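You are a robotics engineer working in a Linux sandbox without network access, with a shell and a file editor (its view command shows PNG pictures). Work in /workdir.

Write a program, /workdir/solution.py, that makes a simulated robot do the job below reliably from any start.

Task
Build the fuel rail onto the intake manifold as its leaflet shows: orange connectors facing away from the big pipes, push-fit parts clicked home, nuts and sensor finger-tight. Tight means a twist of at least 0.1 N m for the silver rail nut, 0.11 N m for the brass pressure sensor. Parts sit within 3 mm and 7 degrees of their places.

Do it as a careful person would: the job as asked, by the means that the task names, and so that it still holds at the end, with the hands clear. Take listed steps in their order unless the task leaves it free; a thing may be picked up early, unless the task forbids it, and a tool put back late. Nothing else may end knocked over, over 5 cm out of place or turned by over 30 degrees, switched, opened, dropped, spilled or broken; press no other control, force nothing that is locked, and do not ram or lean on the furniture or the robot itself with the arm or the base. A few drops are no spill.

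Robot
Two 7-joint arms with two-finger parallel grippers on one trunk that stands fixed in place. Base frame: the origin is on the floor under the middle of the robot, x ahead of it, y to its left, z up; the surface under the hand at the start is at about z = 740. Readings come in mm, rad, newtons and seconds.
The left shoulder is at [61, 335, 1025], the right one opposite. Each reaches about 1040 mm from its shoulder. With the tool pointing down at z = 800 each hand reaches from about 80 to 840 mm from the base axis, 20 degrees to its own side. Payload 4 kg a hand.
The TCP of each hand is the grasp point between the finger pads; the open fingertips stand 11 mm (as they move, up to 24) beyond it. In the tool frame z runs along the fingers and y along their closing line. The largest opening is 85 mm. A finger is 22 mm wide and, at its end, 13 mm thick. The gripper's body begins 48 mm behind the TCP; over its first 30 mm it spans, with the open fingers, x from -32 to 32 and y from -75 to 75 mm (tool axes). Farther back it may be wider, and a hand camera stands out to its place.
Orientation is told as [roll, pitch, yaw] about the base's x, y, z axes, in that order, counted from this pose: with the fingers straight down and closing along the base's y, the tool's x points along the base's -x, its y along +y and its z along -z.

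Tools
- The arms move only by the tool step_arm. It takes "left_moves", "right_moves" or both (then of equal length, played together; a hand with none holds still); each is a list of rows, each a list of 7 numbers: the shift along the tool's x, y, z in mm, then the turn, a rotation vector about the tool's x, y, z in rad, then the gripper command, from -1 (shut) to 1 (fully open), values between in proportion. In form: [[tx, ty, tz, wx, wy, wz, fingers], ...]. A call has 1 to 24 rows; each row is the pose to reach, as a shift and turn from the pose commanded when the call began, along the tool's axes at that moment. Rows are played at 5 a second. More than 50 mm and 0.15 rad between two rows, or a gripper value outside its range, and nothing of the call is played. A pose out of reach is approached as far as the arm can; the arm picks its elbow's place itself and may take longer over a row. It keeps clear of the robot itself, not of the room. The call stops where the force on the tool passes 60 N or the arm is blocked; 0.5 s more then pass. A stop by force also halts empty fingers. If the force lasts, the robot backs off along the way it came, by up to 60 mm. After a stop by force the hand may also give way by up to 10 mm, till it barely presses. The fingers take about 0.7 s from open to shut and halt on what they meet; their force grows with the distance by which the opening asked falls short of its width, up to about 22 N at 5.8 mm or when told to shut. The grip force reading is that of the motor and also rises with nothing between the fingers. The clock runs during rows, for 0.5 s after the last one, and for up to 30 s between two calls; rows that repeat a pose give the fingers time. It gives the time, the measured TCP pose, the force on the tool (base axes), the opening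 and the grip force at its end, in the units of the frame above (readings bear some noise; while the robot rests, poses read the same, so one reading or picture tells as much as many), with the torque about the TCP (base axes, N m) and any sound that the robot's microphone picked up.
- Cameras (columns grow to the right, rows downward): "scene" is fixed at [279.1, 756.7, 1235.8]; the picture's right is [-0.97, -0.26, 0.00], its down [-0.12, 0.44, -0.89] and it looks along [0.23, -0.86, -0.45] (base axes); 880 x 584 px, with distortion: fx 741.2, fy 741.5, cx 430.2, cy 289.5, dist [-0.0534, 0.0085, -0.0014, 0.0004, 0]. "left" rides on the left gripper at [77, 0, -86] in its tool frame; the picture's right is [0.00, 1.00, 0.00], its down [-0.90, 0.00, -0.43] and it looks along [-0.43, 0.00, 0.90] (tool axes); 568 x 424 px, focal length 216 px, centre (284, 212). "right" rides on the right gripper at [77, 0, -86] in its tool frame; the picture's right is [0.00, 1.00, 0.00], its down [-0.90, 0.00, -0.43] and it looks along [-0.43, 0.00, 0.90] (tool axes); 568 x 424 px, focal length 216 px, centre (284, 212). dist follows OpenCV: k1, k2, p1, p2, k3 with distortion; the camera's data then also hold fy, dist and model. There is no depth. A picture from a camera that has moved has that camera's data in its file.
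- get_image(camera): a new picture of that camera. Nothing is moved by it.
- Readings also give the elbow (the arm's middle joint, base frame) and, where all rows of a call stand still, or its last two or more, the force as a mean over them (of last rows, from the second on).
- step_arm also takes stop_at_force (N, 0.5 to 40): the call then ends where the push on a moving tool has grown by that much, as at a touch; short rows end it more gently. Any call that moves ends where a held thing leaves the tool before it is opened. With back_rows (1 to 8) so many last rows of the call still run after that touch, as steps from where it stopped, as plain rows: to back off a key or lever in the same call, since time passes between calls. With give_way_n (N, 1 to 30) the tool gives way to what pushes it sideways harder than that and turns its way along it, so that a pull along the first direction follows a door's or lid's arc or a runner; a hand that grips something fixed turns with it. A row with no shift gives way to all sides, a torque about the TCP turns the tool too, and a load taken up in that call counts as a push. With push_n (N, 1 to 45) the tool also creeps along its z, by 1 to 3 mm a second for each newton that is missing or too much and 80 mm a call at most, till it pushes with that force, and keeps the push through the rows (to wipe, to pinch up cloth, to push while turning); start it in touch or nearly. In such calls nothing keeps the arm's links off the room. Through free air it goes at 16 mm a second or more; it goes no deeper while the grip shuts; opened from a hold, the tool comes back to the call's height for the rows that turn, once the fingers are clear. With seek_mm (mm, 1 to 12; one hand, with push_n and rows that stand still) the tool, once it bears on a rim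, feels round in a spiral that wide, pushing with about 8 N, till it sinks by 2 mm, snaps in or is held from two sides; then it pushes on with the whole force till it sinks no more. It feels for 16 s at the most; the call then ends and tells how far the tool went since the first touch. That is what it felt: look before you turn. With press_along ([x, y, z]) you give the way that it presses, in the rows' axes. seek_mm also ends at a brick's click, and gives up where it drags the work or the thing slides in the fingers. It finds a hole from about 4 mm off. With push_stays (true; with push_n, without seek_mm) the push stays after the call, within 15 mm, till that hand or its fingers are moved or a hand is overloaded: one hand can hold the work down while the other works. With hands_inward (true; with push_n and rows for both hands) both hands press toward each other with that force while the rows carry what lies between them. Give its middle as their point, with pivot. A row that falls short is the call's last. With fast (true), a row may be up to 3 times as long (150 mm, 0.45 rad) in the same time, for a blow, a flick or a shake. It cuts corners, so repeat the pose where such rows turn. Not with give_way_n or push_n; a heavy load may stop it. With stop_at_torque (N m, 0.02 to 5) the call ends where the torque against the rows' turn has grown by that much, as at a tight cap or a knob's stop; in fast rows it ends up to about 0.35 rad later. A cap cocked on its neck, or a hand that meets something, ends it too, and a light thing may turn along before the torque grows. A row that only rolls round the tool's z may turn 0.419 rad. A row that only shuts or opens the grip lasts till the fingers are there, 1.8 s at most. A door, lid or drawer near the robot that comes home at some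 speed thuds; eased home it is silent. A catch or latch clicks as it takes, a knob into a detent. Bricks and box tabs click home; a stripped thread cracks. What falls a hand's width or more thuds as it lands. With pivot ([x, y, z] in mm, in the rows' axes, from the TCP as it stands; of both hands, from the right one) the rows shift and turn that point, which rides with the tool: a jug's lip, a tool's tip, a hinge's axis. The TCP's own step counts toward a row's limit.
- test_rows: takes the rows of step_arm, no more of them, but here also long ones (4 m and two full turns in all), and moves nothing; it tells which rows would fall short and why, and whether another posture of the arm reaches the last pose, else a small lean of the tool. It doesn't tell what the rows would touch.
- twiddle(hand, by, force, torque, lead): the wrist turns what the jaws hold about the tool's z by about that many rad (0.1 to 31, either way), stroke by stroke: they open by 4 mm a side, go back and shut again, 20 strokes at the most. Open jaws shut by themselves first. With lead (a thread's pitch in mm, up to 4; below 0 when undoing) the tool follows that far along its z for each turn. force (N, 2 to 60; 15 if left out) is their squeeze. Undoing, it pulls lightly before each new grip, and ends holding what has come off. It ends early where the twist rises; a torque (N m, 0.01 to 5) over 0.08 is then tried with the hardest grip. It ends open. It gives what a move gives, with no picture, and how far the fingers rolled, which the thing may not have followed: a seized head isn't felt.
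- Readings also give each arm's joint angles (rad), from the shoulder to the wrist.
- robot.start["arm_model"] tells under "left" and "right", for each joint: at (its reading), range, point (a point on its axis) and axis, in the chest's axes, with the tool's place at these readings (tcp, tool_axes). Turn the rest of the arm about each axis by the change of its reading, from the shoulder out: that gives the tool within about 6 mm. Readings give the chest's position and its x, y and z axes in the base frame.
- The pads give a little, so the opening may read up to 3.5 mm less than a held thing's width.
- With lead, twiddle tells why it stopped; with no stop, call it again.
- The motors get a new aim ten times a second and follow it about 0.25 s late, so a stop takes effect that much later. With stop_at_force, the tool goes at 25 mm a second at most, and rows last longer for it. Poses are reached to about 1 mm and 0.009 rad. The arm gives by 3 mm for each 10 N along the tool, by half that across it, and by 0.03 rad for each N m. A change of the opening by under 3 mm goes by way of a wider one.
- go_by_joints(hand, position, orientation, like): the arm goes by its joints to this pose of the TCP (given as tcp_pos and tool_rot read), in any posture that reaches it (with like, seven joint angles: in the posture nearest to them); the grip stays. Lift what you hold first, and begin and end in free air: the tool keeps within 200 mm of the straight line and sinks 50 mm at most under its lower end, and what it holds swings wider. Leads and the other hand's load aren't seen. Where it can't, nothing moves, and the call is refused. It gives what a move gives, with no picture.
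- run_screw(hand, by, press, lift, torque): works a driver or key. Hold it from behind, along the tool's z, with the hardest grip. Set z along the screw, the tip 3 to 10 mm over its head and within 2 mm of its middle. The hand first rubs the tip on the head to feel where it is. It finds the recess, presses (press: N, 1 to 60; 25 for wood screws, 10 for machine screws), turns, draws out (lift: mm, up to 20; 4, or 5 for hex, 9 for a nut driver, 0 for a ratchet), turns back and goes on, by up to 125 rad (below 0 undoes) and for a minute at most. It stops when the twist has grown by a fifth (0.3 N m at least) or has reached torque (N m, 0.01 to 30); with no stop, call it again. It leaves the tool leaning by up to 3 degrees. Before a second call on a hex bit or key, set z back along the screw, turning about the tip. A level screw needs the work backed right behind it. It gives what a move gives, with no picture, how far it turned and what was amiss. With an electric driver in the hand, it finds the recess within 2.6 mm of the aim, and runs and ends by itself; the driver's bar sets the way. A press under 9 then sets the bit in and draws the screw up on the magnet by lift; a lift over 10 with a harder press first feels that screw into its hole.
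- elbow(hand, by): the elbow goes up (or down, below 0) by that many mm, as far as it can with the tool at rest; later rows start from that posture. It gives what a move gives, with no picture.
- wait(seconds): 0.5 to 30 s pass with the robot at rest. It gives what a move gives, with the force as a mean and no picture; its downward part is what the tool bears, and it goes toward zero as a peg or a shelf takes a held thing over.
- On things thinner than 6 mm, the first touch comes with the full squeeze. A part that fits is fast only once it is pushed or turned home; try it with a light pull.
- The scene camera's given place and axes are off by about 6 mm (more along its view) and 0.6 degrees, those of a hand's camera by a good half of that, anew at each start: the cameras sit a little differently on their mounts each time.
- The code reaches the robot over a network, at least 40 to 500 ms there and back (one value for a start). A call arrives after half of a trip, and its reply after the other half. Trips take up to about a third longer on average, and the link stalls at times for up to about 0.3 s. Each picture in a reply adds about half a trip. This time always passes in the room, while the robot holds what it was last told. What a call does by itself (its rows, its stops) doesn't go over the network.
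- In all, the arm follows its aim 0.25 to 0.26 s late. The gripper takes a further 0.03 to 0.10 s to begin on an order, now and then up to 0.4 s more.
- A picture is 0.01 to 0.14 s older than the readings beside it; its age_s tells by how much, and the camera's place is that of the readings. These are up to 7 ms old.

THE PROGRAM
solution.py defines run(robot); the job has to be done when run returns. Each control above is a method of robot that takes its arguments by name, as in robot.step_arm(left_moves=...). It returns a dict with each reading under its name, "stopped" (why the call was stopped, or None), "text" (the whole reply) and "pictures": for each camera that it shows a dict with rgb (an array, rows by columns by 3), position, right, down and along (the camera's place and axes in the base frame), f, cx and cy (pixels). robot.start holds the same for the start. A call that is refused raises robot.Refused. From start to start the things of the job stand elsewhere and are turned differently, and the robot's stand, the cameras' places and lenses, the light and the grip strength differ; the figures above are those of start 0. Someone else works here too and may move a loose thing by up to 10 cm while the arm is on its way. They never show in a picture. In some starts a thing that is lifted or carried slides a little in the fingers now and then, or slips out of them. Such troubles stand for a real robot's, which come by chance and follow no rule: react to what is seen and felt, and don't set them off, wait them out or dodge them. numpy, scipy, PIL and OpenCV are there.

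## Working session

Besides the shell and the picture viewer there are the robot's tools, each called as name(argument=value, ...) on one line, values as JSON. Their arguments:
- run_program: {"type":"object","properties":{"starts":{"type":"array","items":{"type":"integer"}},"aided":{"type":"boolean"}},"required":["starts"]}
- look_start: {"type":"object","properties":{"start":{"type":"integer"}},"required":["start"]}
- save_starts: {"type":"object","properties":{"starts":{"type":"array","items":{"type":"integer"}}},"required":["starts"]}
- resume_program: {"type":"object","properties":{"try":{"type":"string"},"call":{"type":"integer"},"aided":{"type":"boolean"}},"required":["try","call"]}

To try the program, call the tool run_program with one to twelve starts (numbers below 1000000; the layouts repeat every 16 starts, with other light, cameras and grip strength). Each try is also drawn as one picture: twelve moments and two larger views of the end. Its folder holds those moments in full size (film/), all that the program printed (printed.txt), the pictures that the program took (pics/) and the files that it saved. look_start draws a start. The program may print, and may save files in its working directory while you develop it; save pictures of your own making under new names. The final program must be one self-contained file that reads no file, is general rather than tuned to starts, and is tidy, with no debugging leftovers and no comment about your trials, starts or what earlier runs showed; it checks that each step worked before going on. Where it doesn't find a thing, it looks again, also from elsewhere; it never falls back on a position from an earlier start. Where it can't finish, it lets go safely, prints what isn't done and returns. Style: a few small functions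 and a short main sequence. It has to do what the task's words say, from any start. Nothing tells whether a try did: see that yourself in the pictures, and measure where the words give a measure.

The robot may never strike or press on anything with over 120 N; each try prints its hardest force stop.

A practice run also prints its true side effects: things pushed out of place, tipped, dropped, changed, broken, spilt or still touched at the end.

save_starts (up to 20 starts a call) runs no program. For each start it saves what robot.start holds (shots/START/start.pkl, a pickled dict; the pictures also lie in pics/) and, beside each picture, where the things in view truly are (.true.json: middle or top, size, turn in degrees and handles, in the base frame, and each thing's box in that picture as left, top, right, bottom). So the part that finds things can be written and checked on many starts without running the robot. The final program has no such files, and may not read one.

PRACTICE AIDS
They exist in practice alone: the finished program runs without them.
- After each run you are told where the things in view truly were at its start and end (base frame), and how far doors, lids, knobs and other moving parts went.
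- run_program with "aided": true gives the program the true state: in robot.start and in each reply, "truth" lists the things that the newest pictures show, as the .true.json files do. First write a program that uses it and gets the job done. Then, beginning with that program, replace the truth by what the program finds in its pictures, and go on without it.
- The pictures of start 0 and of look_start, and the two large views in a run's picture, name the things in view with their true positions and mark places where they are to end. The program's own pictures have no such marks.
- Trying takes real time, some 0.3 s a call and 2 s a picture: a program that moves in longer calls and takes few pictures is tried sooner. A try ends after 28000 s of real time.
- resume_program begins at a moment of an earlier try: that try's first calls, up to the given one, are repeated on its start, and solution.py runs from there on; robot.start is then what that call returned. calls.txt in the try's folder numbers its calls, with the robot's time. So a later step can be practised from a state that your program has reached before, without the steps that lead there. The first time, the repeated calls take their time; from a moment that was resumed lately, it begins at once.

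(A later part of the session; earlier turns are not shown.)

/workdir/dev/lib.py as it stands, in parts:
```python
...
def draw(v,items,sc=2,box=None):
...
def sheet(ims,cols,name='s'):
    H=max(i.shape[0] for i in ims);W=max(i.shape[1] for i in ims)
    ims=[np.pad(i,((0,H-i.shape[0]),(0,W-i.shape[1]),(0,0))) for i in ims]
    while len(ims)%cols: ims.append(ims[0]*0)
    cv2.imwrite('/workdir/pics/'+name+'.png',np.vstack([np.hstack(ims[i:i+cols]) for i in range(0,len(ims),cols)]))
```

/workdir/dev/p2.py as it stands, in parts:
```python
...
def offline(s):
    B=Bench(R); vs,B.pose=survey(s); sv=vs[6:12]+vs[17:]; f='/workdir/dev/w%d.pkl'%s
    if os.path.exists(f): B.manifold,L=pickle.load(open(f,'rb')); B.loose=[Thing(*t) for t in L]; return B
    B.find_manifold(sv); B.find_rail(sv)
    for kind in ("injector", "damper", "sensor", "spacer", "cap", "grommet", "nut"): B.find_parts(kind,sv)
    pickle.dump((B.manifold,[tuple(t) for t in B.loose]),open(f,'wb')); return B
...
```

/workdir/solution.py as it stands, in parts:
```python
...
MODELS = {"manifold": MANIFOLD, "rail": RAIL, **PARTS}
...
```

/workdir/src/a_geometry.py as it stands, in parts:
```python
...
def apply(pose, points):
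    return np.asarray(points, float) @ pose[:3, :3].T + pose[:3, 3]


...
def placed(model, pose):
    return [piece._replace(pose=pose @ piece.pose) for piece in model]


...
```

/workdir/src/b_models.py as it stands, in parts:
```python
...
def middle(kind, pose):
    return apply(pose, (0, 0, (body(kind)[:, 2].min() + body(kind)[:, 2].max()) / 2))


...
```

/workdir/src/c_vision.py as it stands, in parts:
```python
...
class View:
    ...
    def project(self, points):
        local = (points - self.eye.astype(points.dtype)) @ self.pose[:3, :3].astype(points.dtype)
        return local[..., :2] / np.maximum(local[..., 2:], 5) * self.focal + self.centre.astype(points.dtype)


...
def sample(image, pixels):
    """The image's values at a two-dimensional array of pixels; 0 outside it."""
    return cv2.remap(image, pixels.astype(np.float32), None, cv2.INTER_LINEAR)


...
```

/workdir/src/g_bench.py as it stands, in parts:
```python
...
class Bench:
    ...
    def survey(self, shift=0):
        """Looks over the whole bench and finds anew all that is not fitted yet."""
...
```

```bash
cd /workdir; cat src/g_bench.py src/h_job.py
```

```text
# ---------------------------------------------------------------- what lies where

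RACK_VIEWS = [((-30, 45, 170), 0), ((0, 130, 150), -pi / 2), ((0, -40, 150), pi / 2), ((50, 45, 170), 0, (-0.4, 0)),
              ((-45, 45, 140), 0, (0.55, 0))]
SURVEY = {"left": [(-105, 60), (30, 60), (170, 80), (150, 250), (20, 250), (-105, 240)],
          "right": [(-105, -90), (30, -90), (170, -80), (130, -240), (20, -240), (-105, -240)]}


class Bench:
    """Keeps track of the things by looking at them with the two hands."""

    def __init__(self, robot):
        self.arms = [Arm(robot, "left"), Arm(robot, "right")]
        self.pose, self.manifold, self.loose, self.fitted = frame((420, 50, 740)), None, [], []

    @property
    def level(self):
        return self.pose[2, 3]

    def assembly(self):
        return MANIFOLD + [piece for kind, seat in self.fitted for piece in placed(MODELS[kind], seat)]

    def solids(self, without=None):
        """All that a hand could meet. Till the manifold is found, a block stands for it."""
        things = [piece for thing in self.loose if thing is not without for piece in placed(MODELS[thing.kind], thing.pose)]
        if self.manifold is None:
            return placed([*FIXTURES, block(0, 285, -260, 260, 105)], self.pose)
        return placed(FIXTURES, self.pose) + placed(self.assembly(), self.manifold) + things

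    def travel(self, arm, goal, *load):
        """Parks the other arm, then takes this one to the goal, high enough for unseen small parts."""
        solids = self.solids() + placed([block(-135, 285, -700, 700, 30)], self.pose)
        for other in self.arms:
            if other is not arm and not other.is_parked():
                other.travel(other.home, solids)
        arm.travel(goal, solids, *load)

    def vantage(self, arm, pose):
        """The pose, raised till the hand has room."""
        points, solids = hand_skin(round(arm.width), 9), self.solids()
        poses = [raised(pose, lift) for lift in range(0, 165, 15)]
        return next((pose for pose in poses if clearance(apply(pose, points), solids) > 14), poses[-1])

    def look_from(self, arm, poses):
        views = []
        for pose in poses:
            self.travel(arm, self.vantage(arm, pose))
            views.append(arm.look())
        return views

    def calibrate(self):
        """Finds the rack, and measures on it the bench's pose and how each camera sits."""
        views, holes = [], [(RACK_TOP, 5.5, [(0, y) for y in RACK_HOLES])]
        for spot in ((370, 100), (440, 220), (440, -20), (300, 100)):
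            views += self.look_from(self.arms[0], [tool((*spot, 1000), 0)])
            found, score = find_by_holes(holes, views, self.pose, 0, 5, np.arange(-0.5, 0.5, 0.008))
            if score > 0.6:
                break
        else:
            raise Trouble("the rack was not found")
        self.pose = found
        for arm in self.arms:
            views = self.look_from(arm, [self.pose @ tool(*terms) for terms in RACK_VIEWS])
            arm.mount, self.pose = calibrate(views, self.pose)
            log("CALIBRATED", arm.mount[:3, 3], pstr(self.pose))  #DEV

    def survey(self, shift=0):
        """Looks over the whole bench and finds anew all that is not fitted yet."""
        views = []
        for arm in sorted(self.arms, key=Arm.is_parked):
            arm.grip(85)
            views += self.look_from(arm, [self.pose @ tool((x + shift, y + shift, 165), 0) for x, y in SURVEY[arm.side]])
        self.find_manifold(views)
        self.loose = []
        if self.missing("rail"):
            self.find_rail(views)
        for kind in ("injector", "damper", "sensor", "spacer", "cap", "grommet", "nut"):
            self.find_parts(kind, views)
        log("SURVEY", pstr(self.manifold), *(f"\n   {k} {pstr(p)}" for k, p in self.loose))  #DEV

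    def missing(self, kind):
        """The seats for this kind that are still empty."""
        return [frame(place) for place in STEPS[kind].seats
                if all(thing.kind != kind or norm(thing.pose[:3, 3] - place) > 5 for thing in self.fitted)]

    def fit_manifold(self, pose, views):
        others = views[0].hand[:8] if len(views) == 1 else []
        return refine(self.assembly(), pose, views, np.array([2, 2, 0.2, 0.001, 0.001, 0.02]), others=others)

    def find_manifold(self, views):
        pose, _ = find_by_holes([(52, 18, [(x, 42) for x in BOSSES])], views, self.pose, 0)
        poses = [pose, pose @ frame((0, 84, 0), (0, 0, pi))] + [self.manifold] * (self.manifold is not None)
        pose, agreement = max((self.fit_manifold(pose, views) for pose in poses), key=lambda found: found[1])
        log("manifold agreement", agreement)  #DEV
        if agreement < 0.45:
            raise Trouble("the manifold was not found")
        self.manifold = pose

    def fit_rail(self, pose, views):
        return refine(RAIL, pose, views, np.array([2, 2, 1, 0.03, 0.005, 0.02]), others=placed(self.assembly(), self.manifold))

    def find_rail(self, views):
        holes = [(20, 5.6, [(x, 0) for x in PORTS]), (9.7, 4.5, [(x, STUD_Y) for x in STUDS])]
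        pose, agreement = max((self.fit_rail(find_by_holes(holes, views, self.pose, height)[0], views)
                               for height in (22, 34)), key=lambda found: found[1])
        log("rail agreement", agreement)  #DEV
        self.loose += [Thing("rail", pose)] * int(agreement > 0.35)

    def locate(self, kind, spot, views, others):
        """The best pose and fit for a part at the spot, on the bench or on a ledge of what is under it."""
        tops = [top for top in (8, RACK_TOP) if clearance([*spot[:2], self.level + top - 1], others) < 0]
        return max((locate(kind, spot, views, others, self.level + top) for top in [0] + tops[-1:]), key=lambda found: found[1])

    def find_parts(self, kind, views):
        """Adds the best likenesses of this kind to the loose things, as many as are still wanted."""
        found, wanted, solids = [], len(self.missing(kind)), self.solids()
        for spot in patches(kind, views, self.pose) if wanted else []:
            taken = [piece for pose, fit in found if fit > 0.4 for piece in placed(PARTS[kind][:1], pose)]
            if spot[0] > self.pose[0, 3] - 165 and clearance(spot, solids) > 1 - 7 * (kind == "injector") and clearance(spot, taken) > 5:
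                found.append(self.locate(kind, spot, views, solids))
            if sum(fit > 0.45 for _, fit in found) >= wanted or len(found) > 25:
                break
        kept = []
        for pose, fit in sorted(found, key=lambda found: -found[1]):
            if fit > 0.28 and len(kept) < wanted and all(norm(middle(kind, pose) - middle(kind, other)) > 10 for other in kept):
                kept.append(pose)
                log("  found", kind, fit)  #DEV
        self.loose += [Thing(kind, pose) for pose in kept]

    def close_views(self, arm, spot, yaw):
        """Three pictures of the spot from near by, with the camera on a side that sees it."""
        def trio(index):
            above = tool((*spot[:2], max(spot[2] + 55, self.level + 80)), yaws[index])
            return [self.vantage(arm, above @ frame(shift)) for shift in ((0, -60, 0), (0, 60, 0), (30, 0, 0))]

        def drawback(index):
            return sum(2 * hidden(spot[None], apply(pose, (77, 0, -86)), solids)[0] + (pose[2, 3] - spot[2]) / 150 - 0.35
                       for pose in trio(index))

        yaws, solids = yaw + TURNS[::3], near(spot, self.solids(), 150)
        solids = [piece for piece in solids if clearance(spot, [piece]) > 4]
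        costs = 0.3 * abs(wrap(TURNS[::3])) + arm.strain(np.array([tool(spot + (0, 0, 90), yaw) for yaw in yaws])).clip(None, 9)
        return self.look_from(arm, trio(next(cheapest(costs, drawback))))

    def recognise(self, thing, views):
        """The thing's pose and fit in these views; it is sought afresh unless it is where it was."""
        kind, others = thing.kind, self.solids(thing)
        if kind == "rail":
            return self.fit_rail(thing.pose, views)
        spot = apply(thing.pose, PARTS[kind][0].pose[:3, 3])
        turn = 0.003 if kind != "injector" and abs(thing.pose[2, 2]) > 0.999 else 0.1
        pose, fit = polish(kind, best_roll(kind, thing.pose, views), views, near(spot, others, 100), (2, 2, 1, turn, turn, 0.2))
        return (pose, fit) if fit > 0.6 else max((pose, fit), self.locate(kind, spot, views, others), key=lambda found: found[1])

    def examine(self, thing, arm, yaw):
        """Looks closely at a loose thing and its neighbours; returns the thing as it truly lies."""
        spot = middle(thing.kind, thing.pose)
        views = self.close_views(arm, spot, yaw)
        pose, fit = self.recognise(thing, views)
        log("EXAMINE", thing.kind, pstr(thing.pose), "->", pstr(pose), fit)  #DEV
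        self.loose = [other for other in self.loose if other is not thing]
        if fit < 0.36:
            raise Trouble(f"no {thing.kind} lies where one was seen")
        self.loose.append(Thing(thing.kind, pose))
        for index, other in enumerate(self.loose[:-1]):
            if other.kind != "rail" and clearance(spot, placed(PARTS[other.kind], other.pose)) < 30:
                pose, fit = self.recognise(other, views)
                self.loose[index] = Thing(other.kind, pose) if fit > 0.4 else other
                log("  neighbour", other.kind, pstr(other.pose), "->", pstr(pose), fit)  #DEV
        return self.loose[-1]


# ---------------------------------------------------------------- handling

NUDGES = [(0, 0)] * 2 + [(r * np.cos(a), r * np.sin(a)) for r, count in ((0.9, 4), (1.7, 7), (2.6, 9))
                         for a in np.arange(count) * 2 * pi / count + r]


def stopovers(bench, thing):
    """Groups of poses for putting a thing down on the way: upright ones first, then lying ones."""
    kind, solids = thing.kind, bench.solids(thing)
    if kind == "rail":
        poses = [frame(-pull * bench.pose[:3, 0]) @ thing.pose for pull in (45, 35, 25, 15)]
        return [[pose] for pose in poses if clearance(apply(pose, body(kind)), solids) > 1.5]
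    spots = apply(bench.pose, list(product((-90, -70), range(-190, 220, 20), [10])))
    room = distances(spots, solids).min(0)
    spots = spots[np.argsort(abs(spots[:, 1] - (bench.manifold[1, 3] + 0) / 2) / 10 - room.clip(None, 60))]
    spots = [spots[0], *spots[norm(spots - spots[0], axis=1) > 90][:1], *spots[norm(spots - spots[0], axis=1) > 190][:1]]
    if kind == "injector":
        holes = [bench.pose @ frame((0, y, RACK_TOP - 10)) for y in RACK_HOLES]
        groups = [[hole @ turn for hole in holes if clearance(apply(hole, (0, 0, 45)), solids) > 15 for turn in SPUN[::2]]]
    else:
        groups = [resting(kind, np.array([(*spot[:2], yaw, 0, 0) for yaw in TURNS]), bench.level) for spot in spots]
    rolls = (0, pi) if kind == "injector" else TURNS
    groups += [resting(kind, np.array([(*spot[:2], yaw, RESTS[kind][-1], roll) for roll in rolls]), bench.level)
               for spot in spots for yaw in pi / 4 * np.array([2, 6, 3, 5, 4])]
    return [group for group in groups if len(group) and (tilt(group[0]) < 0.1 or clearance(apply(group[0], body(kind)), solids) > 8)]


def route(bench, thing, goals, longest=3):
    """The moves that bring a thing to one of the goals by the fewest stopovers, or None."""
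    def moves(thing, count):
        for group in ([goals] if count == 1 else groups):
            move = planner.move(thing, group)
            rest = move and (count == 1 or moves(Thing(thing.kind, move.goal), count - 1))
            if rest:
                return [move] + (rest if count > 1 else [])

    planner, groups = Planner(bench.arms, bench.solids(thing), bench.level), stopovers(bench, thing)
    return next(filter(None, (moves(thing, count) for count in range(1, longest + 1))), None)


def take(bench, thing, move):
    """Picks the thing up; returns its pose in the tool's frame."""
    arm, at = move.arm, thing.pose @ move.hold
    log("TAKE", thing.kind, arm.side, move.width, "lean", np.degrees(pi - tilt(at)), np.degrees(pi - tilt(move.goal @ move.hold)))  #DEV
    arm.grip(min(move.width + SPARE, 85))
    bench.travel(arm, raised(at, 45))
    arm.feel(raised(at, 8), 4)
    if arm.feel(at, 4, 2) > 2.5:
        raise Trouble(f"the fingers met something beside the {thing.kind}")
    arm.grip(0)
    if not move.width - 5 < arm.width < move.width + 2.5:
        raise Trouble(f"the fingers did not shut on the {thing.kind}")
    bench.loose = [other for other in bench.loose if other is not thing]
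    held = inv(move.hold)
    held[[0, 2], 3] += (inv(arm.pose) @ at)[[0, 2], 3]
    arm.feel(raised(arm.aim, 30), 15)
    return held


def carry(bench, arm, kind, held, pose):
    """Brings the held thing to the pose and looks at it; returns how it sits in the fingers by then."""
    width = arm.width
    bench.travel(arm, pose @ inv(held), apply(held, body(kind)))
    if arm.width < width - 5:
        raise Trouble(f"the {kind} slipped out")
    view = arm.look()
    about = frame(apply(arm.pose, (0, 0, 18)), rotvec(arm.pose))
    doubt = np.array([1, 1, 1, 0.03, 0.02, 0.02] if kind == "rail" else [0.5, 0.1, 4, 0.005, 0.08, 0.005])
    seen, agreement = refine(MODELS[kind], arm.pose @ held, [view], doubt, about, view.hand[:8], (6, 4, 2, 1.5))
    change = inv(about) @ seen @ inv(arm.pose @ held) @ about
    log("  inhand", change[:3, 3], np.degrees(rotvec(change)), agreement)  #DEV
    has_slid = norm(change[:3, 3]) > 2 or norm(rotvec(change)) > 0.1 or kind == "rail"
    return inv(arm.pose) @ seen if has_slid and agreement > 0.35 else held, view


def enter(arm, held, pose, entry, enough):
    """Lowers the held thing from `entry` above the pose to it, pecking round where it sticks more than
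    `enough` above. Returns the tool's pose for where it went in."""
    height = entry
    for nudge in NUDGES:
        goal = frame((*nudge, 0)) @ pose @ inv(held)
        arm.go(raised(goal, height + 2))
        height = arm.feel(raised(goal, -1), 3, 1.5 if entry < 30 else 2.5) - 1
        log("  peck", np.array(nudge), height, (arm.pose @ held - pose)[:2, 3])  #DEV
        if height < enough:
            return goal
        arm.go(raised(arm.aim, 3))
    raise Trouble("the thing found no way in")


def let_go(arm, width):
    arm.grip(min(width + SPARE, 85))
    arm.feel(raised(arm.aim, 35), 10)


def put_down(bench, kind, held, move):
    """Puts the held thing on the bench, or an injector into the rack."""
    arm, in_rack = move.arm, kind == "injector" and tilt(move.goal) < 0.1
    held, _ = carry(bench, arm, kind, held, raised(move.goal, 18))
    if in_rack:
        enter(arm, held, move.goal, 10, 6)
    else:
        arm.feel(raised(move.goal, -2) @ inv(held), 2, 1.5)
    let_go(arm, move.width)
    bench.loose.append(Thing(kind, raised(move.goal, -12 * in_rack)))


def press(bench, arm, spot):
    """Pushes on a spot with the shut fingertips."""
    ends = np.array([tool(spot + (0, 0, fingertip(0)), yaw) for yaw in heading(arm.pose) + TURNS[::2]])
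    planner = Planner([arm], [piece for piece in bench.solids() if clearance(spot, [piece]) > 4], bench.level)
    end = ends[next(cheapest(arm.strain(ends) + 0.3 * abs(wrap(TURNS[::2])), lambda k: planner.tightness(ends[k], 0)), 0)]
    arm.grip(0)
    bench.travel(arm, raised(end, 25))
    arm.feel(raised(end, 6), 15)
    log("  press", arm.feel(raised(end, -12), 18, 2) - 12, arm.heard)  #DEV
    arm.go(raised(end, 30))


def screw(arm, kind, pose, height):
    """Takes the part, which stands this high over its seat, by its flats and turns it till it is tight."""
    spot, width, depth, _ = GRIPS[kind][0]
    at = tool(apply(pose @ spot, (0, 0, height + fingertip(width) - depth)), arm.bearing(arm.pose))
    arm.grip(width + SPARE)
    if tilt(arm.pose) < pi - 0.1:
        arm.go(raised(arm.aim, 25), raised(at, 25))
    arm.feel(at, 5)
    if not any(arm.twiddle(25) for _ in range(4)):
        raise Trouble(f"the {kind} did not come tight")
    log("  tight at", arm.pose[2, 3] - at[2, 3] + height)  #DEV


def install(bench, kind, held, move):
    """Fits the held thing to its seat and checks that it is there."""
    arm, (_, entry, fastening), seat = move.arm, STEPS[kind], inv(bench.manifold) @ move.goal
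    held, view = carry(bench, arm, kind, held, raised(move.goal, entry + 8))
    pose, agreement = bench.fit_manifold(bench.manifold, [view])
    log("  manifold", (inv(bench.manifold) @ pose)[:3, 3], 1000 * rotvec(inv(bench.manifold) @ pose)[2], agreement)  #DEV
    if agreement < 0.35:
        raise Trouble("the manifold is not where it was")
    bench.manifold, arm.heard = pose, ""
    goal = enter(arm, held, pose @ seat, entry, entry - 2.5 if fastening == "thread" else 5.5 if fastening == "click" else 2.5)
    if fastening == "thread":
        screw(arm, kind, pose @ seat, arm.pose[2, 3] - goal[2, 3])
    for force in (8, 12) * (fastening == "click"):
        if not arm.heard.endswith("snap"):
            log("  push", arm.feel(raised(goal, -6), force, 1.5) - 6)  #DEV
    let_go(arm, move.width)
    bench.fitted.append(Thing(kind, seat))
    if fastening == "click" and not arm.heard.endswith("snap"):
        press(bench, arm, apply(pose @ seat, (0, 0, 10 if kind == "rail" else body(kind)[:, 2].max())))
    views = [arm.look()]
    if kind == "rail":
        found, fit = refine(RAIL, pose @ seat, views, np.array([1, 1, 3, 0.03, 0.02, 0.01]), others=placed(bench.assembly()[:-len(RAIL)], pose))
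    else:
        found, fit = polish(kind, best_roll(kind, pose @ seat, views), views, placed(bench.assembly()[:-len(PARTS[kind])], pose), (0.3, 0.3, 3, 0.03, 0.03, 0.2))
    log("CHECK", kind, pstr(inv(pose @ seat) @ found), fit, arm.heard)  #DEV


def next_move(bench, kind):
    """Chooses a thing to move for this step and examines it; returns it with its route."""
    seats = [bench.manifold @ seat @ turn for seat in bench.missing(kind) for turn in SPUN[:1 if kind in KEYED else None]]
    things = [thing for thing in reversed(bench.loose) if thing.kind == kind]
    if not things:
        raise Trouble(f"no {kind} is in sight")
    plans = ((thing, route(bench, thing, seats, longest)) for longest in (1, 2, 3) for thing in things)
    thing, moves = next((plan for plan in plans if plan[1]), (things[0], None))
    if not moves:
        raise Trouble(f"no way to move the {kind}")
    thing = bench.examine(thing, moves[0].arm, heading(thing.pose @ moves[0].hold))
    moves = route(bench, thing, seats)
    if not moves:
        raise Trouble(f"no way to move the {kind}")
    return thing, moves


def recover(bench, shift):
    """Lets go of all safely and looks the bench over again."""
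    for arm in bench.arms:
        if not arm.is_parked():
            arm.grip(min(arm.width + SPARE, 85))
            arm.go(raised(arm.aim, 40), step=5, stop_at_force=20)
    bench.survey(shift)


def build(bench, kind):
    """Fits all the parts of one kind."""
    setbacks = 0
    while bench.missing(kind):
        try:
            thing, moves = next_move(bench, kind)
            held = take(bench, thing, moves[0])
            (install if len(moves) == 1 else put_down)(bench, thing.kind, held, moves[0])
        except Trouble as trouble:
            setbacks += 1
            log("TROUBLE", trouble)  #DEV
            if setbacks > 3:
                raise
            recover(bench, 25 * (-1) ** setbacks)


def run(robot):
    bench = Bench(robot)
    try:
        bench.calibrate()
        bench.survey()
        for kind in STEPS:
            build(bench, kind)
    except Trouble as trouble:
        print(f"Stopped: {trouble}. Not fitted:", ", ".join(kind for kind in STEPS for _ in bench.missing(kind)))
    for arm in bench.arms:
        bench.travel(arm, arm.home)
```

```bash
cd /workdir; cat src/c_vision.py src/d_parts.py; cat dev/p2.py dev/par.sh dev/lib.py src/dev_log.py mk.sh lg.sh; ls dev; ps aux | grep python | head
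```

```text
# ---------------------------------------------------------------- pictures and edges

class View:
    """A hand camera's picture with the place it was taken from."""

    def __init__(self, picture, mount, hand):
        self.told = frame(picture["position"])
        self.told[:3, :3] = np.transpose([picture[key] for key in ("right", "down", "along")])
        self.focal, self.centre = picture["f"], np.array([picture["cx"], picture["cy"]]) - 0.5
        self.rgb, self.hand = picture["rgb"], hand
        self.toned = 16 * np.sqrt(self.rgb.astype(np.float32))
        self.colours = colour_shares(self.rgb)
        self.remount(mount)
        self.clear = np.zeros(self.rgb.shape[:2], np.uint8)
        self.clear[2:-50, 2:-2] = 1
        for piece in hand[:8]:
            corners = apply(piece.pose, np.array(list(product((-1, 1), repeat=3))) * (piece.half + 0.6))
            cv2.fillConvexPoly(self.clear, cv2.convexHull(self.project(corners).round().astype(np.int32)), 0)

    def remount(self, mount):
        self.pose = self.told @ mount
        self.eye = self.pose[:3, 3]

    def project(self, points):
        local = (points - self.eye.astype(points.dtype)) @ self.pose[:3, :3].astype(points.dtype)
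        return local[..., :2] / np.maximum(local[..., 2:], 5) * self.focal + self.centre.astype(points.dtype)


def colour_shares(rgb):
    """For each named colour, a picture of how well each pixel matches it, from 0 to 255."""
    pixels = rgb.astype(np.float32)
    mat = pixels[(pixels[..., 2] > 1.35 * pixels[..., 0]) & (pixels[..., 2] > 1.12 * pixels[..., 1]) & (pixels[..., 2] > 90)]
    if len(mat) > 2000:
        pixels *= np.float32([96, 122, 154] / np.median(mat, 0))
    hue, saturation, value = cv2.split(cv2.cvtColor(pixels, cv2.COLOR_RGB2HSV))
    value, shares = np.minimum(value, 255), {}
    for name, (h0, h1, s0, s1, v0, v1) in COLOURS.items():
        off = [(abs((hue - (h0 + h1) / 2 + 180) % 360 - 180) - (h1 - h0) / 2) / 6,
               (s0 - saturation) / 0.08, (saturation - s1) / 0.08, (v0 - value) / 25, (value - v1) / 25]
        shares[name] = (255 * np.clip(1 - np.max(off, 0), 0, 1)).astype(np.uint8)
    return shares


def sample(image, pixels):
    """The image's values at a two-dimensional array of pixels; 0 outside it."""
    return cv2.remap(image, pixels.astype(np.float32), None, cv2.INTER_LINEAR)


def match(view, edges, reach):
    """For each model edge point, the picture's edge within reach: pixel, normal and strength."""
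    pixel = view.project(edges[:, :3])
    along = view.project(edges[:, :3] + 0.1 * edges[:, 3:]) - pixel
    normal = along[:, ::-1] * [1, -1] / (norm(along, axis=1)[:, None] + 1e-9)
    steps = np.arange(-reach - 1, reach + 1.01, 0.5)
    profile = sample(view.toned, pixel[:, None] + steps[:, None] * normal[:, None])
    slope, steps = norm(profile[:, 2:] - profile[:, :-2], axis=2), steps[2:-2]
    left, middle, right = slope[:, :-2], slope[:, 1:-1], slope[:, 2:]
    peak = middle * (middle >= left) * (middle >= right)
    best = np.arange(len(pixel)), (np.sqrt(peak) * np.exp(-0.7 * (steps / reach) ** 2)).argmax(1)
    offset = steps[best[1]] + 0.25 * np.clip(((right - left) / (2 * middle - left - right + 1e-6))[best], -1, 1)
    return pixel + offset[:, None] * normal, normal, np.clip((peak[best] - 4) / 20, 0, 1)


def sightings(model, pose, views, reach, others=()):
    """Per view: the model's visible edge points, in its own frame, and their matches."""
    pieces, found = placed(model, pose), []
    for view in views:
        edges = np.vstack([outline(piece, view.eye) for piece in pieces if piece.has_edges])
        edges = edges[sample(view.clear, view.project(edges[None, :, :3]))[0] > 0]
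        edges = edges[~hidden(edges[:, :3], view.eye, [*pieces, *others])]
        if len(edges) > 5:
            found.append((view, apply(inv(pose), edges[:, :3]), *match(view, edges, reach)))
    return found


def misses(found, pose):
    """By how many pixels the model at this pose misses each matched edge."""
    return np.concatenate([((view.project(apply(pose, points)) - pixel) * normal).sum(1)
                           for view, points, pixel, normal, _ in found])


def refine(model, pose, views, doubt, about=None, others=(), reaches=(4, 3, 2, 1.5)):
    """Fits a pose to the pictures' edges; returns it with the share of edges that agree.

    `doubt` is how far it may be off, in shifts along and turns round the axes of the pose `about`."""
    def moved(x):
        return about @ frame(*np.reshape(x * doubt, (2, 3))) @ inv(about) @ pose

    x, about = np.zeros(6), pose if about is None else about
    for reach in reaches:
        found = sightings(model, moved(x), views, reach, others)
        if not found:
            return pose, 0
        strength, miss = np.concatenate([f[-1] for f in found]), misses(found, moved(x))
        slopes = np.transpose([misses(found, moved(x + e)) - miss for e in 1e-3 * np.eye(6)]) / 1e-3
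        step = np.zeros(6)
        for _ in range(8):
            weighted = slopes.T * strength / (1 + ((miss + slopes @ step) / (0.3 * reach)) ** 2)
            step = -np.linalg.solve(weighted @ slopes + np.eye(6), weighted @ miss + x)
        x = x + step
    return moved(x), strength @ (abs(miss + slopes @ step) < 0.8) / (len(miss) + 8)


# ---------------------------------------------------------------- things known by their holes

def floor_plan(bench, height):
    """A grid of points over the work top, 1 mm apart, at this height."""
    x, y = np.mgrid[-170:300, -400:400]
    return np.float32(np.dstack([x, y, np.full(x.shape, height)]) + bench[:3, 3])


def hole_map(views, plan, radius):
    """How much each point of the plan looks like a dark hole in a bright face."""
    total = count = 0
    for view in views:
        pixels = view.project(plan)
        light, seen = np.log(sample(view.toned.mean(2), pixels) + 10), sample(view.clear, pixels)
        for angle in np.arange(12) * pi / 6:
            outer, inner = (cv2.warpAffine(light, np.c_[np.eye(2), r * np.array([np.cos(angle), np.sin(angle)])],
                                           light.shape[::-1]) for r in (radius + 2, radius - 2))
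            total = total + np.clip((outer - inner) / 0.15, -1, 1) * seen / 12
        count = count + seen
    return cv2.GaussianBlur(total / np.maximum(count, 1).astype(np.float32), (0, 0), 1)


def peaks(heat, plan, least):
    """The points of the plan where the heat peaks, hottest first."""
    tops = (heat == cv2.dilate(heat, np.ones((9, 9)))) & (heat > least)
    return plan[tops][np.argsort(-heat[tops])].astype(float)


def find_by_holes(groups, views, bench, height, slack=3, yaws=np.arange(-pi, pi, 0.008)):
    """The level pose that best explains groups of holes, each (height, radius, places); and its score."""
    plan = floor_plan(bench, height)
    heats = [hole_map(views, floor_plan(bench, height + top), radius) for top, radius, _ in groups]
    turns = Rotation.from_euler("z", yaws[:, None]).as_matrix()[:, :2, :2]
    origins = np.vstack([peaks(heat, plan, 0.3)[:40, None, :2] - turns @ place
                         for heat, (_, _, places) in zip(heats, groups) for place in places])
    if not len(origins):
        return bench, 0
    score = np.mean([sample(cv2.dilate(heat, np.ones((slack, slack))) + 0.1 * heat,
                            (origins + turns @ place - plan[0, 0, :2])[..., ::-1])
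                     for heat, (_, _, places) in zip(heats, groups) for place in places], 0)
    best = np.unravel_index(score.argmax(), score.shape)
    return frame((*origins[best], plan[0, 0, 2]), (0, 0, yaws[best[1]])), score[best]


def calibrate(views, bench):
    """From views of the rack: the camera's true seat on its mount, and the bench's pose."""
    def settle(x):
        for view in views:
            view.remount(frame(x[:3], x[3:6]))
        return bench @ frame(x[6:9], (0, 0, x[9]))

    holes, plan, found = np.array([(0, y, RACK_TOP) for y in RACK_HOLES]), floor_plan(bench, RACK_TOP), []
    for view in views:
        for hole, spot in product(holes, peaks(hole_map([view], plan, 5.5), plan, 0.55)):
            if norm(apply(bench, hole) - spot) < 20:
                found.append((view, np.array([hole, hole]), view.project(spot), np.eye(2), np.ones(2)))
    if len(found) < 12:
        raise Trouble("too little of the rack was seen to calibrate the camera")
    x, doubt = np.zeros(10), np.array([4, 4, 4, 0.007, 0.007, 0.007, 20, 20, 5, 0.1])
    for reach in (2.5, 2, 1.5, 0):
        strength = np.concatenate([f[-1] for f in found])
        x = least_squares(lambda x: np.r_[strength * misses(found, settle(x)), x / doubt], x,
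                          loss="soft_l1", f_scale=0.5, x_scale=doubt).x
        found = reach and sightings(RACK, settle(x), views, reach)
    return frame(x[:3], x[3:6]), settle(x)


# ---------------------------------------------------------------- finding the small parts

DICE = np.random.default_rng(0)
DIRECTIONS = Rotation.random(200, DICE).apply([0, 0, 1])


class Likeness:
    """Tells how well the colours in pictures fit a kind of part at given poses."""

    def __init__(self, kind):
        model, self.groups = PARTS[kind], []
        points, grown = DICE.permutation(skin(model, 1.2)), [piece._replace(half=piece.half + 1.4) for piece in model]
        colours = np.array([model[int(number)].colour for number in points[:, 6]])
        shares = {name: np.mean(colours == name) ** 0.4 for name in sorted(set(colours))}
        for name, share in shares.items():
            share /= sum(shares.values())
            on, normal = np.hsplit(points[colours == name][:int(200 * share), :6], 2)
            around = on + 2.2 * normal
            shown = np.array([(normal @ way).clip(0) * ~hidden(on + 0.1 * normal, 1e4 * way, model) for way in DIRECTIONS])
            beside = np.array([~hidden(around - 200 * way, 1e4 * way, grown) for way in DIRECTIONS])
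            shown, beside = (seen / (seen.sum(1, keepdims=True) + 1) for seen in (shown, beside))
            self.groups.append((name, np.float32(np.vstack([on, around]).T), np.float32(np.c_[shown, -0.6 * beside] * share / 255),
                                share * (1 - shown.sum(1)) / 2))

    def __call__(self, poses, views):
        total = 0
        for view in views:
            seen = np.float32(inv(view.pose) @ poses)
            way = (np.einsum("nij,ni->nj", seen[:, :3, :3], seen[:, :3, 3]) @ DIRECTIONS.T).argmin(1)
            for name, points, weights, unseen in self.groups:
                x, y, z = (seen[:, :3, :3] @ points + seen[:, :3, 3:]).transpose(1, 0, 2)
                pixels = np.stack([x / z * view.focal + float(view.centre[0]), y / z * view.focal + float(view.centre[1])], -1)
                total += (sample(view.colours[name], pixels) * weights[way]).sum(1) + unseen[way]
        return total / len(views)


likeness = cache(Likeness)


def resting(kind, places, level):
    """Poses that touch the level, from rows of: x and y of the first piece, yaw, slant and roll."""
    poses = frames("ZYZ", places[:, 2:])
    poses[:, :2, 3] = places[:, :2] - poses[:, :2, :3] @ MODELS[kind][0].pose[:3, 3]
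    poses[:, 2, 3] = level - (poses[:, 2, :3] @ body(kind).T).min(1) + 5 * (kind == "injector") * poses[:, 2, 2] ** 8
    return poses


def search(kind, spot, views, level):
    """Poses near the spot whose colours fit: the best at each slant of rest, and the best that lean on
    something. Each comes with its fit and whether it leans."""
    long, rests = kind == "injector", RESTS[kind]
    starts = np.array([(group, *spot[:2], yaw, slant, roll) for group, slant in enumerate([*rests, 0.6, 1.35, 1.8, 2.4])
                       for yaw in np.arange(0, 2 * pi, 0.4 if long else 0.8) for roll in (0, pi)[:1 + long]])
    group, x = starts[:, 0], starts[:, 1:]
    for size, kept in ((1, 8), (0.8, 5), (0.7, 3), (0.6, 2), (0.5, 2), (0.4, 2), (0.3, 1), (0.25, 1), (0.2, 1), (0.1, 1)):
        steps = DICE.normal(0, size * np.array([5, 5, 0.3, 0.3, 0.5 * long]), (24, *x.shape))
        steps *= DICE.random(steps.shape) < 0.7
        steps[0], steps[:, group < len(rests), 3:] = 0, 0
        fits = likeness(kind)(resting(kind, (x + steps).reshape(-1, 5), level), views).reshape(24, -1)
        x, fits = (x + steps)[fits.argmax(0), np.arange(len(x))], fits.max(0)
        order = np.argsort(-fits)
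        keep = [k for g in set(group) for k in order[group[order] == g][:kept] if fits[k] > fits.max() - 0.15 - 0.4 * size]
        x, fits, group = x[keep], fits[keep], group[keep]
        if fits.max() < 0.4 - 0.25 * size:
            return []
    return list(zip(resting(kind, x, level), fits, group >= len(rests)))


def best_roll(kind, pose, views):
    """The pose, turned round its axis to where the colours fit best."""
    poses = pose @ frames("z", np.arange(0, 2 * pi, 0.1)[:, None])
    return poses[likeness(kind)(poses, views).argmax()] if kind in KEYED and tilt(pose) < 0.5 else pose


def polish(kind, pose, views, others, doubt, axes=np.eye(4)):
    """Refines a part's pose; returns it with how well both its edges and its colours fit."""
    about = frame(middle(kind, pose), rotvec(axes))
    pose, agreement = refine(PARTS[kind], pose, views, np.array(doubt), about, others, (2.5, 1.5, 1.5))
    return pose, agreement * likeness(kind)(pose[None], views)[0].clip(0) ** 0.5


def locate(kind, spot, views, others, level):
    """The best pose for a part of this kind at the spot, and its fit."""
    around = spot + 12 * np.array([(0, 0, 0), (1, 0, 0), (-1, 0, 0), (0, 1, 0), (0, -1, 0)])
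    views = [view for view in views if sample(view.clear, view.project(around)[None]).all()]
    views = sorted(views, key=lambda view: norm(view.eye - spot) + 200 * hidden(spot[None], view.eye, others)[0])[:4]
    others = near([spot + share * (view.eye - spot) for view in views for share in (0, 0.2, 0.4)] + [spot], others, 50)
    best = frame(spot), 0
    for pose, _, leans in search(kind, spot, views, level) if views else []:
        turn = 0.15 if leans or kind == "injector" else 0.003
        pose, fit = polish(kind, pose, views, others, (2, 2, 1 if turn > 0.1 else 0.4, turn, turn, 0.15))
        sunk = -clearance(apply(pose, body(kind)[body(kind)[:, 2] > 25 * (kind == "injector")]), others)
        best = max(best, (pose, fit - 0.06 * leans - 0.05 * max(sunk - 3, 0)), key=lambda found: found[1])
    return best


def patches(kind, views, bench):
    """Spots where a telling colour of the part shows in about its size, the clearest first."""
    for colour, radius, height in PATCHES[kind]:
        plan, total, count = floor_plan(bench, height), 0, 1e-20
        for view in views:
            pixels = view.project(plan)
            weight = sample(view.clear, pixels) * (((plan - np.float32(view.eye))[..., :2] ** 2).sum(2) + 4e4) ** -2
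            total, count = total + sample(view.colours[colour], pixels) * weight / 255, count + weight
        heat, wide = (cv2.GaussianBlur(total / count, (0, 0), k * radius) for k in (0.7, 1.6))
        if kind == "nut":
            heat += 0.6 * hole_map(views, floor_plan(bench, 11), 4)
        yield from peaks(heat - 0.8 * wide, plan, 0.1 if colour in ("black", "silver") else 0.04)


exec(open('/workdir/dev/lib.py').read())
def log_reply(*a): pass
class R: start={f'{s}_{k}':v for s in('left','right') for k,v in dict(tcp_pos=(400,0,1000),tool_rot=(0,0,0),gripper_width=85,**{'joint angles':[0]*7}).items()}
def mstr(p,mv):
    a,b=p@mv.hold,mv.goal@mv.hold
    return '%s w%d %.0f>%.0f'%(mv.arm.side[0],mv.width,180-np.degrees(tilt(a)),180-np.degrees(tilt(b)))
def offline(s):
    B=Bench(R); vs,B.pose=survey(s); sv=vs[6:12]+vs[17:]; f='/workdir/dev/w%d.pkl'%s
    if os.path.exists(f): B.manifold,L=pickle.load(open(f,'rb')); B.loose=[Thing(*t) for t in L]; return B
    B.find_manifold(sv); B.find_rail(sv)
    for kind in ("injector", "damper", "sensor", "spacer", "cap", "grommet", "nut"): B.find_parts(kind,sv)
    pickle.dump((B.manifold,[tuple(t) for t in B.loose]),open(f,'wb')); return B
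FITS=[]
def log(*a): FITS.append(a)
for s in map(int,sys.argv[1:]):
    t0=time.time(); FITS.clear(); B=offline(s); print('S',s,'%.0fs'%(time.time()-t0),len(B.loose),' '.join('%s%.2f'%(a[-2][:3],a[-1]) for a in FITS if a[-1]<.5))
    for kind in STEPS:
        while B.missing(kind):
            t0=time.time(); seats=[B.manifold@seat@turn for seat in B.missing(kind) for turn in SPUN[:1 if kind in KEYED else None]]
            things=[t for t in B.loose if t.kind==kind]
            t,mv=next(((t,m) for n in(1,2,3) for t in things if (m:=route(B,t,seats,n))),(None,None))
            if not mv:
                print('  NONE',kind,[pstr(inv(B.pose)@t.pose) for t in things],'%.0fs'%(time.time()-t0)); B.fitted+=[Thing(kind,p) for p in B.missing(kind)]; B.loose=[o for o in B.loose if o.kind!=kind]; break
            P=[t.pose]+[m.goal for m in mv]; o=[mstr(p,m) for p,m in zip(P,mv)]
            if time.time()-t0>12 or len(mv)>1+(kind=='injector') or kind=='rail' and not o[0].endswith(' 0>0'): print('  ',kind,o,'%.0fs'%(time.time()-t0))
            B.loose=[o for o in B.loose if o is not t]; B.fitted.append(Thing(kind,inv(B.manifold)@mv[-1].goal))
python3 dev/$1 0 1 2 3 4 5 6 7 > /tmp/o1 2>&1 & python3 dev/$1 8 9 10 11 12 13 14 15 > /tmp/o2 2>&1; wait; cat /tmp/o1 /tmp/o2
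import sys,glob,re,pickle,json,time,os
os.environ['OMP_NUM_THREADS']='1'
SRC=sorted(f for f in glob.glob('/workdir/src/[a-y]_*.py'))
for f in SRC: exec(compile(open(f).read(),f,'exec'))
def log(*a): print(*[np.round(x,2).tolist() if isinstance(x,np.ndarray) else round(float(x),3) if isinstance(x,(float,np.floating)) else x for x in a])
def pstr(T): return '[%.1f %.1f %.1f] tilt %.1f yaw %.1f'%(*T[:3,3],np.degrees(tilt(T)),np.degrees(np.arctan2(T[1,0],T[0,0])))
def load(f,mount=None):
    d=pickle.load(open(f,'rb')); v=View(d['pic'],d['mount'] if mount is None else mount,placed(hand_model(d['w']),d['pose'])); v.name=f[-9:-4]; v.tool=d['pose']; v.side=d['side']; v.w=d['w']; return v
def survey(s):
    d=glob.glob('/workdir/runs/009_start%d'%s)+glob.glob('/workdir/runs/010_start%d'%s); d=d[0]
    fs=sorted(glob.glob(d+'/v*.pkl')); M={}
    for f in fs:
        p=pickle.load(open(f,'rb')); M[p['side']]=p['mount']
    vs=[load(f,M[pickle.load(open(f,'rb'))['side']]) for f in fs]
    l=[x for x in open(d+'/log.txt') if x.startswith('mount')][-1]
    b=list(map(float,re.findall(r'\[([^\]]*)\] tilt',l)[0].split()))
    return vs,frame(b)
def truth(s):
    seen={}
    for c in ['scene','left','right']:
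        for t in json.load(open(f'/workdir/shots/{s}/pics/000_{c}.true.json'))['things']: seen[(t['name'],tuple(t['centre']))]=t
    return list(seen.values())
def draw(v,items,sc=2,box=None):
    im=cv2.resize(np.ascontiguousarray(v.rgb[:,:,::-1]),None,fx=sc,fy=sc,interpolation=cv2.INTER_CUBIC)
    for pieces in items:
        e=np.vstack([outline(p,v.eye) for p in pieces])[:,:3]; e=e[~hidden(e,v.eye,pieces)]
        for u in (v.project(e)+.5)*sc-.5:
            if abs(u).max()<5000: cv2.circle(im,tuple((u*16).round().astype(int)),10,(255,0,255),-1,cv2.LINE_AA,4)
    if box is not None:
        c,r=box; c=(v.project(np.array(c,float))*sc).astype(int); r=int(r*sc)
        im=cv2.getRectSubPix(im,(2*r,2*r),(float(c[0]),float(c[1])))
    cv2.putText(im,getattr(v,'name',''),(3,12),0,0.45,(0,255,255),1)
    return im
def sheet(ims,cols,name='s'):
    H=max(i.shape[0] for i in ims);W=max(i.shape[1] for i in ims)
    ims=[np.pad(i,((0,H-i.shape[0]),(0,W-i.shape[1]),(0,0))) for i in ims]
    while len(ims)%cols: ims.append(ims[0]*0)
    cv2.imwrite('/workdir/pics/'+name+'.png',np.vstack([np.hstack(ims[i:i+cols]) for i in range(0,len(ims),cols)]))
import pickle, time
J7=[0]; LOG=open('log.txt','w',buffering=1); CALLS=[0]; TAG=['']
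def log(*a): print(*[np.round(x,2).tolist() if isinstance(x,np.ndarray) else round(float(x),3) if isinstance(x,(float,np.floating)) else x for x in a],file=LOG)
def pstr(T): return '[%.1f %.1f %.1f] tilt %.1f yaw %.1f'%(*T[:3,3],np.degrees(tilt(T)),np.degrees(np.arctan2(T[1,0],T[0,0])))
def log_reply(s,r):
    k=s.side+'_'; CALLS[0]+=1
    ex={a:b for a,b in r.items() if not(a.startswith(('stopped in','left_','right_','chest')) or 'joints allow' in a or a in('text','pictures','truth','t','arm_model')) and b is not None}
    t=tool_terms(s.pose)
    log('  #%d'%(CALLS[0]-2),s.side[0],r['t'],'[%.1f %.1f %.1f] h%.2f'%tuple(t[:4]),'l%.2f,%.2f'%tuple(t[4:]) if norm(t[4:])>.015 else '','w',s.width,'j%.2f'%s.wrist if J7[0] else '','F',r[k+'contact_force'],'Mz',r[k+'moment'][2],ex or '')
def log_view(s,pic):
    CALLS[0]+=1
    pickle.dump(dict(pic=pic,pose=s.pose,w=s.width,mount=s.mount,side=s.side),open('v%04d.pkl'%(CALLS[0]-2),'wb'))
    log('  #%d'%(CALLS[0]-2),'look',s.side[0])
#!/bin/bash
# mk.sh extra.py... : dev build of solution.py
cat src/[a-y]_*.py src/dev_log.py "$@" > solution.py; python3 -m py_compile solution.py && rm -rf __pycache__
#!/bin/bash
# lg.sh run [from] [width]: compact log
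tail -n +${2:-1} runs/$1*/log.txt | sed -E "s/; the commanded pose[^\"']*//g; s/stopped in row ([0-9]+) \((left|right) hand\): the force on the tool changed by as much as was asked/STOP\1/; s/, 'stopped in row.*//; s/'stopped': //; s/ Mz -?0\.0[012]? / /; s/F \[-?[01]\.[0-9], -?[01]\.[0-9], -?[01]\.[0-9]\]//; s/, /,/g; s/  +/ /g" | cut -c1-${3:-260}
all7.sh
arm.py
b1.py
b1.sh
base.py
big.pkl
cachebig.py
cal0.py
cal1.py
cal2.py
found0.pkl
found1.pkl
found10.pkl
found11.pkl
found12.pkl
found13.pkl
found14.pkl
found15.pkl
found2.pkl
found3.pkl
found4.pkl
found5.pkl
found6.pkl
found7.pkl
found8.pkl
found9.pkl
geo.py
lib.py
m1.py
m2.py
m3.py
mech.py
ortho.py
p1.py
p2.py
par.sh
q1.py
t1.py
t10.py
t11.py
t12.py
t13.py
t14.py
t2.py
t3.py
t4.py
t5.py
t6.py
t7.py
t8.py
t9.py
v.py
w0.pkl
w1.pkl
w10.pkl
w11.pkl
w12.pkl
w13.pkl
w2.pkl
w3.pkl
w4.pkl
w5.pkl
w6.pkl
w8.pkl
w9.pkl
x0.py
x1.py
x2.py
x3.py
x4.py
x5.py
x6.py
x7.py
agent     3854  0.0  0.0   4320  2648 ?        S    10:13   0:00 grep python
```

```bash
cd /workdir; sed -i 's/python3 dev/python3 -u dev/g' dev/par.sh; timeout 570 bash dev/par.sh p2.py > /dev/null; cat /tmp/o1 /tmp/o2 | grep -v -E "Warning|camera = "
```

```text
S 0 2s 17 
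   injector ['l w76 17>15', 'r w17 30>60', 'l w17 0>0'] 11s
   injector ['r w17 0>3', 'r w17 30>60', 'l w17 0>0'] 5s
  NONE nut ['[209.6 99.1 8.8] tilt 97.4 yaw 98.7'] 11s
S 1 2s 17 
   injector ['r w17 1>3', 'r w17 45>45', 'l w17 0>0'] 17s
  NONE injector ['[25.9 14.5 7.3] tilt 89.2 yaw -13.2'] 15s
   damper ['l w34 29>25', 'r w34 20>60'] 0s
   cap ['r w16 0>4', 'r w16 26>60'] 1s
S 2 2s 17 
  NONE grommet ['[-109.9 194.4 16.1] tilt 175.5 yaw -95.8'] 21s
   injector ['r w76 19>30', 'r w17 30>60', 'l w17 0>0'] 19s
S 3 2s 17 
   injector ['l w17 0>2', 'r w17 30>60', 'l w17 0>0'] 12s
   injector ['l w76 1>0', 'r w17 30>60', 'l w17 0>0'] 10s
  NONE injector ['[15.9 193.3 7.4] tilt 89.1 yaw -100.4'] 10s
   rail ['l w20 15>15'] 0s
S 4 2s 17 
   injector ['l w17 1>2', 'r w17 30>60', 'l w17 0>0'] 5s
  NONE nut ['[230.3 56.4 11.0] tilt 180.0 yaw 140.2'] 12s
   damper ['l w34 60>40', 'l w34 35>45'] 2s
S 5 2s 17 
   injector ['r w76 3>0', 'r w17 30>60', 'l w17 0>0'] 8s
  NONE cap ['[277.3 -73.9 -0.0] tilt 0.0 yaw -137.5'] 21s
S 6 2s 17 
   injector ['r w76 2>0', 'r w17 45>45', 'l w17 0>0'] 13s
   injector ['l w76 3>0', 'r w17 45>45', 'l w17 0>0'] 11s
  NONE injector ['[-78.5 114.5 8.2] tilt 89.8 yaw 46.1'] 14s
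   damper ['l w34 60>40', 'r w34 35>45'] 1s
S 7 44s 17 
   injector ['l w76 2>0', 'r w17 45>45', 'r w17 0>0'] 14s
   injector ['l w76 6>0', 'r w17 45>45', 'l w17 0>0'] 10s
S 8 2s 17 
  NONE grommet ['[-109.8 181.4 15.5] tilt 174.3 yaw 136.7'] 18s
   injector ['r w76 4>0', 'l w17 30>60', 'l w17 0>0'] 8s
   injector ['r w17 0>2', 'r w17 30>60', 'l w17 0>0'] 3s
  NONE nut ['[272.0 -94.4 0.3] tilt 0.0 yaw 106.9'] 19s
   damper ['r w34 10>10', 'r w34 20>60'] 1s
S 9 2s 17 
   injector ['l w17 29>60', 'l w17 0>0'] 13s
  NONE injector ['[37.0 34.5 3.2] tilt 78.6 yaw -4.8', '[-17.7 -32.9 7.6] tilt 89.9 yaw -145.7'] 36s
S 10 2s 17 
   spacer ['r w18 45>45', 'l w18 30>60'] 2s
  NONE grommet ['[29.3 65.2 0.2] tilt 0.0 yaw -58.9'] 72s
   injector ['r w17 1>1', 'r w17 45>45', 'l w17 0>0'] 13s
   injector ['l w76 3>0', 'r w17 45>45', 'l w17 0>0'] 7s
S 11 2s 17 
   injector ['l w17 1>2', 'r w17 30>60', 'l w17 0>0'] 8s
   injector ['r w17 1>3', 'r w17 30>60', 'l w17 0>0'] 6s
   injector ['l w17 0>1', 'r w17 30>60', 'l w17 0>0'] 3s
   rail ['l w20 14>15'] 0s
S 12 2s 17 
   grommet ['r w18 30>30', 'r w18 15>15'] 8s
   injector ['l w76 13>15', 'r w17 45>45', 'r w17 0>0'] 8s
   injector ['r w76 14>15', 'r w17 45>45', 'r w17 0>0'] 5s
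   injector ['r w76 5>0', 'l w17 30>60', 'r w17 0>0'] 4s
S 13 2s 17 
   injector ['l w17 0>2', 'r w17 30>60', 'l w17 0>0'] 5s
   rail ['l w20 0>1'] 0s
   sensor ['r w25 10>10', 'r w25 40>60'] 1s
  NONE cap ['[157.5 -152.0 6.4] tilt 86.0 yaw -69.6'] 13s
S 14 41s 17 sen0.49
   injector ['r w17 0>2', 'r w17 30>60', 'r w17 0>0'] 6s
   injector ['l w17 1>3', 'r w17 30>60', 'r w17 0>0'] 3s
  NONE nut ['[11.8 -125.2 -0.0] tilt 0.0 yaw 20.2'] 25s
S 15 32s 17 inj0.48 sen0.47 spa0.47
   grommet ['l w18 30>30', 'r w18 0>0'] 18s
   rail ['r w20 15>15'] 1s
```

```bash
cd /workdir
cat > dev/p3.py <<'E'
exec(open('/workdir/dev/p2.py').read().split('FITS=[]')[0])
cases=[(0,'nut',209.6,99.1),(1,'injector',25.9,14.5),(3,'injector',15.9,193.3),(4,'nut',230.3,56.4),(5,'cap',277.3,-73.9),(6,'injector',-78.5,114.5),(8,'nut',272,-94.4),(9,'injector',37,34.5),(9,'injector',-17.7,-32.9),(10,'grommet',29.3,65.2),(13,'cap',157.5,-152),(14,'nut',11.8,-125.2)]
ims=[]
for s,kind,x,y in cases:
    B=offline(s); vs,_=survey(s); sv=vs[6:12]+vs[17:]
    p=apply(B.pose,(x,y,0)); t=min((t for t in B.loose if t.kind==kind),key=lambda t:norm(t.pose[:2,3]-p[:2]))
    c=middle(kind,t.pose)
    ok=[v for v in sv if sample(v.clear,v.project(c[None,None]))[0,0]]
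    v=min(ok,key=lambda v:norm(v.eye-c)); v.name='%d %s'%(s,kind)
    ims.append(draw(v,[placed(MODELS[kind],t.pose)],3,(c,58)))
sheet(ims,4)
E
python3 dev/p3.py
```

```text
(no output)
```

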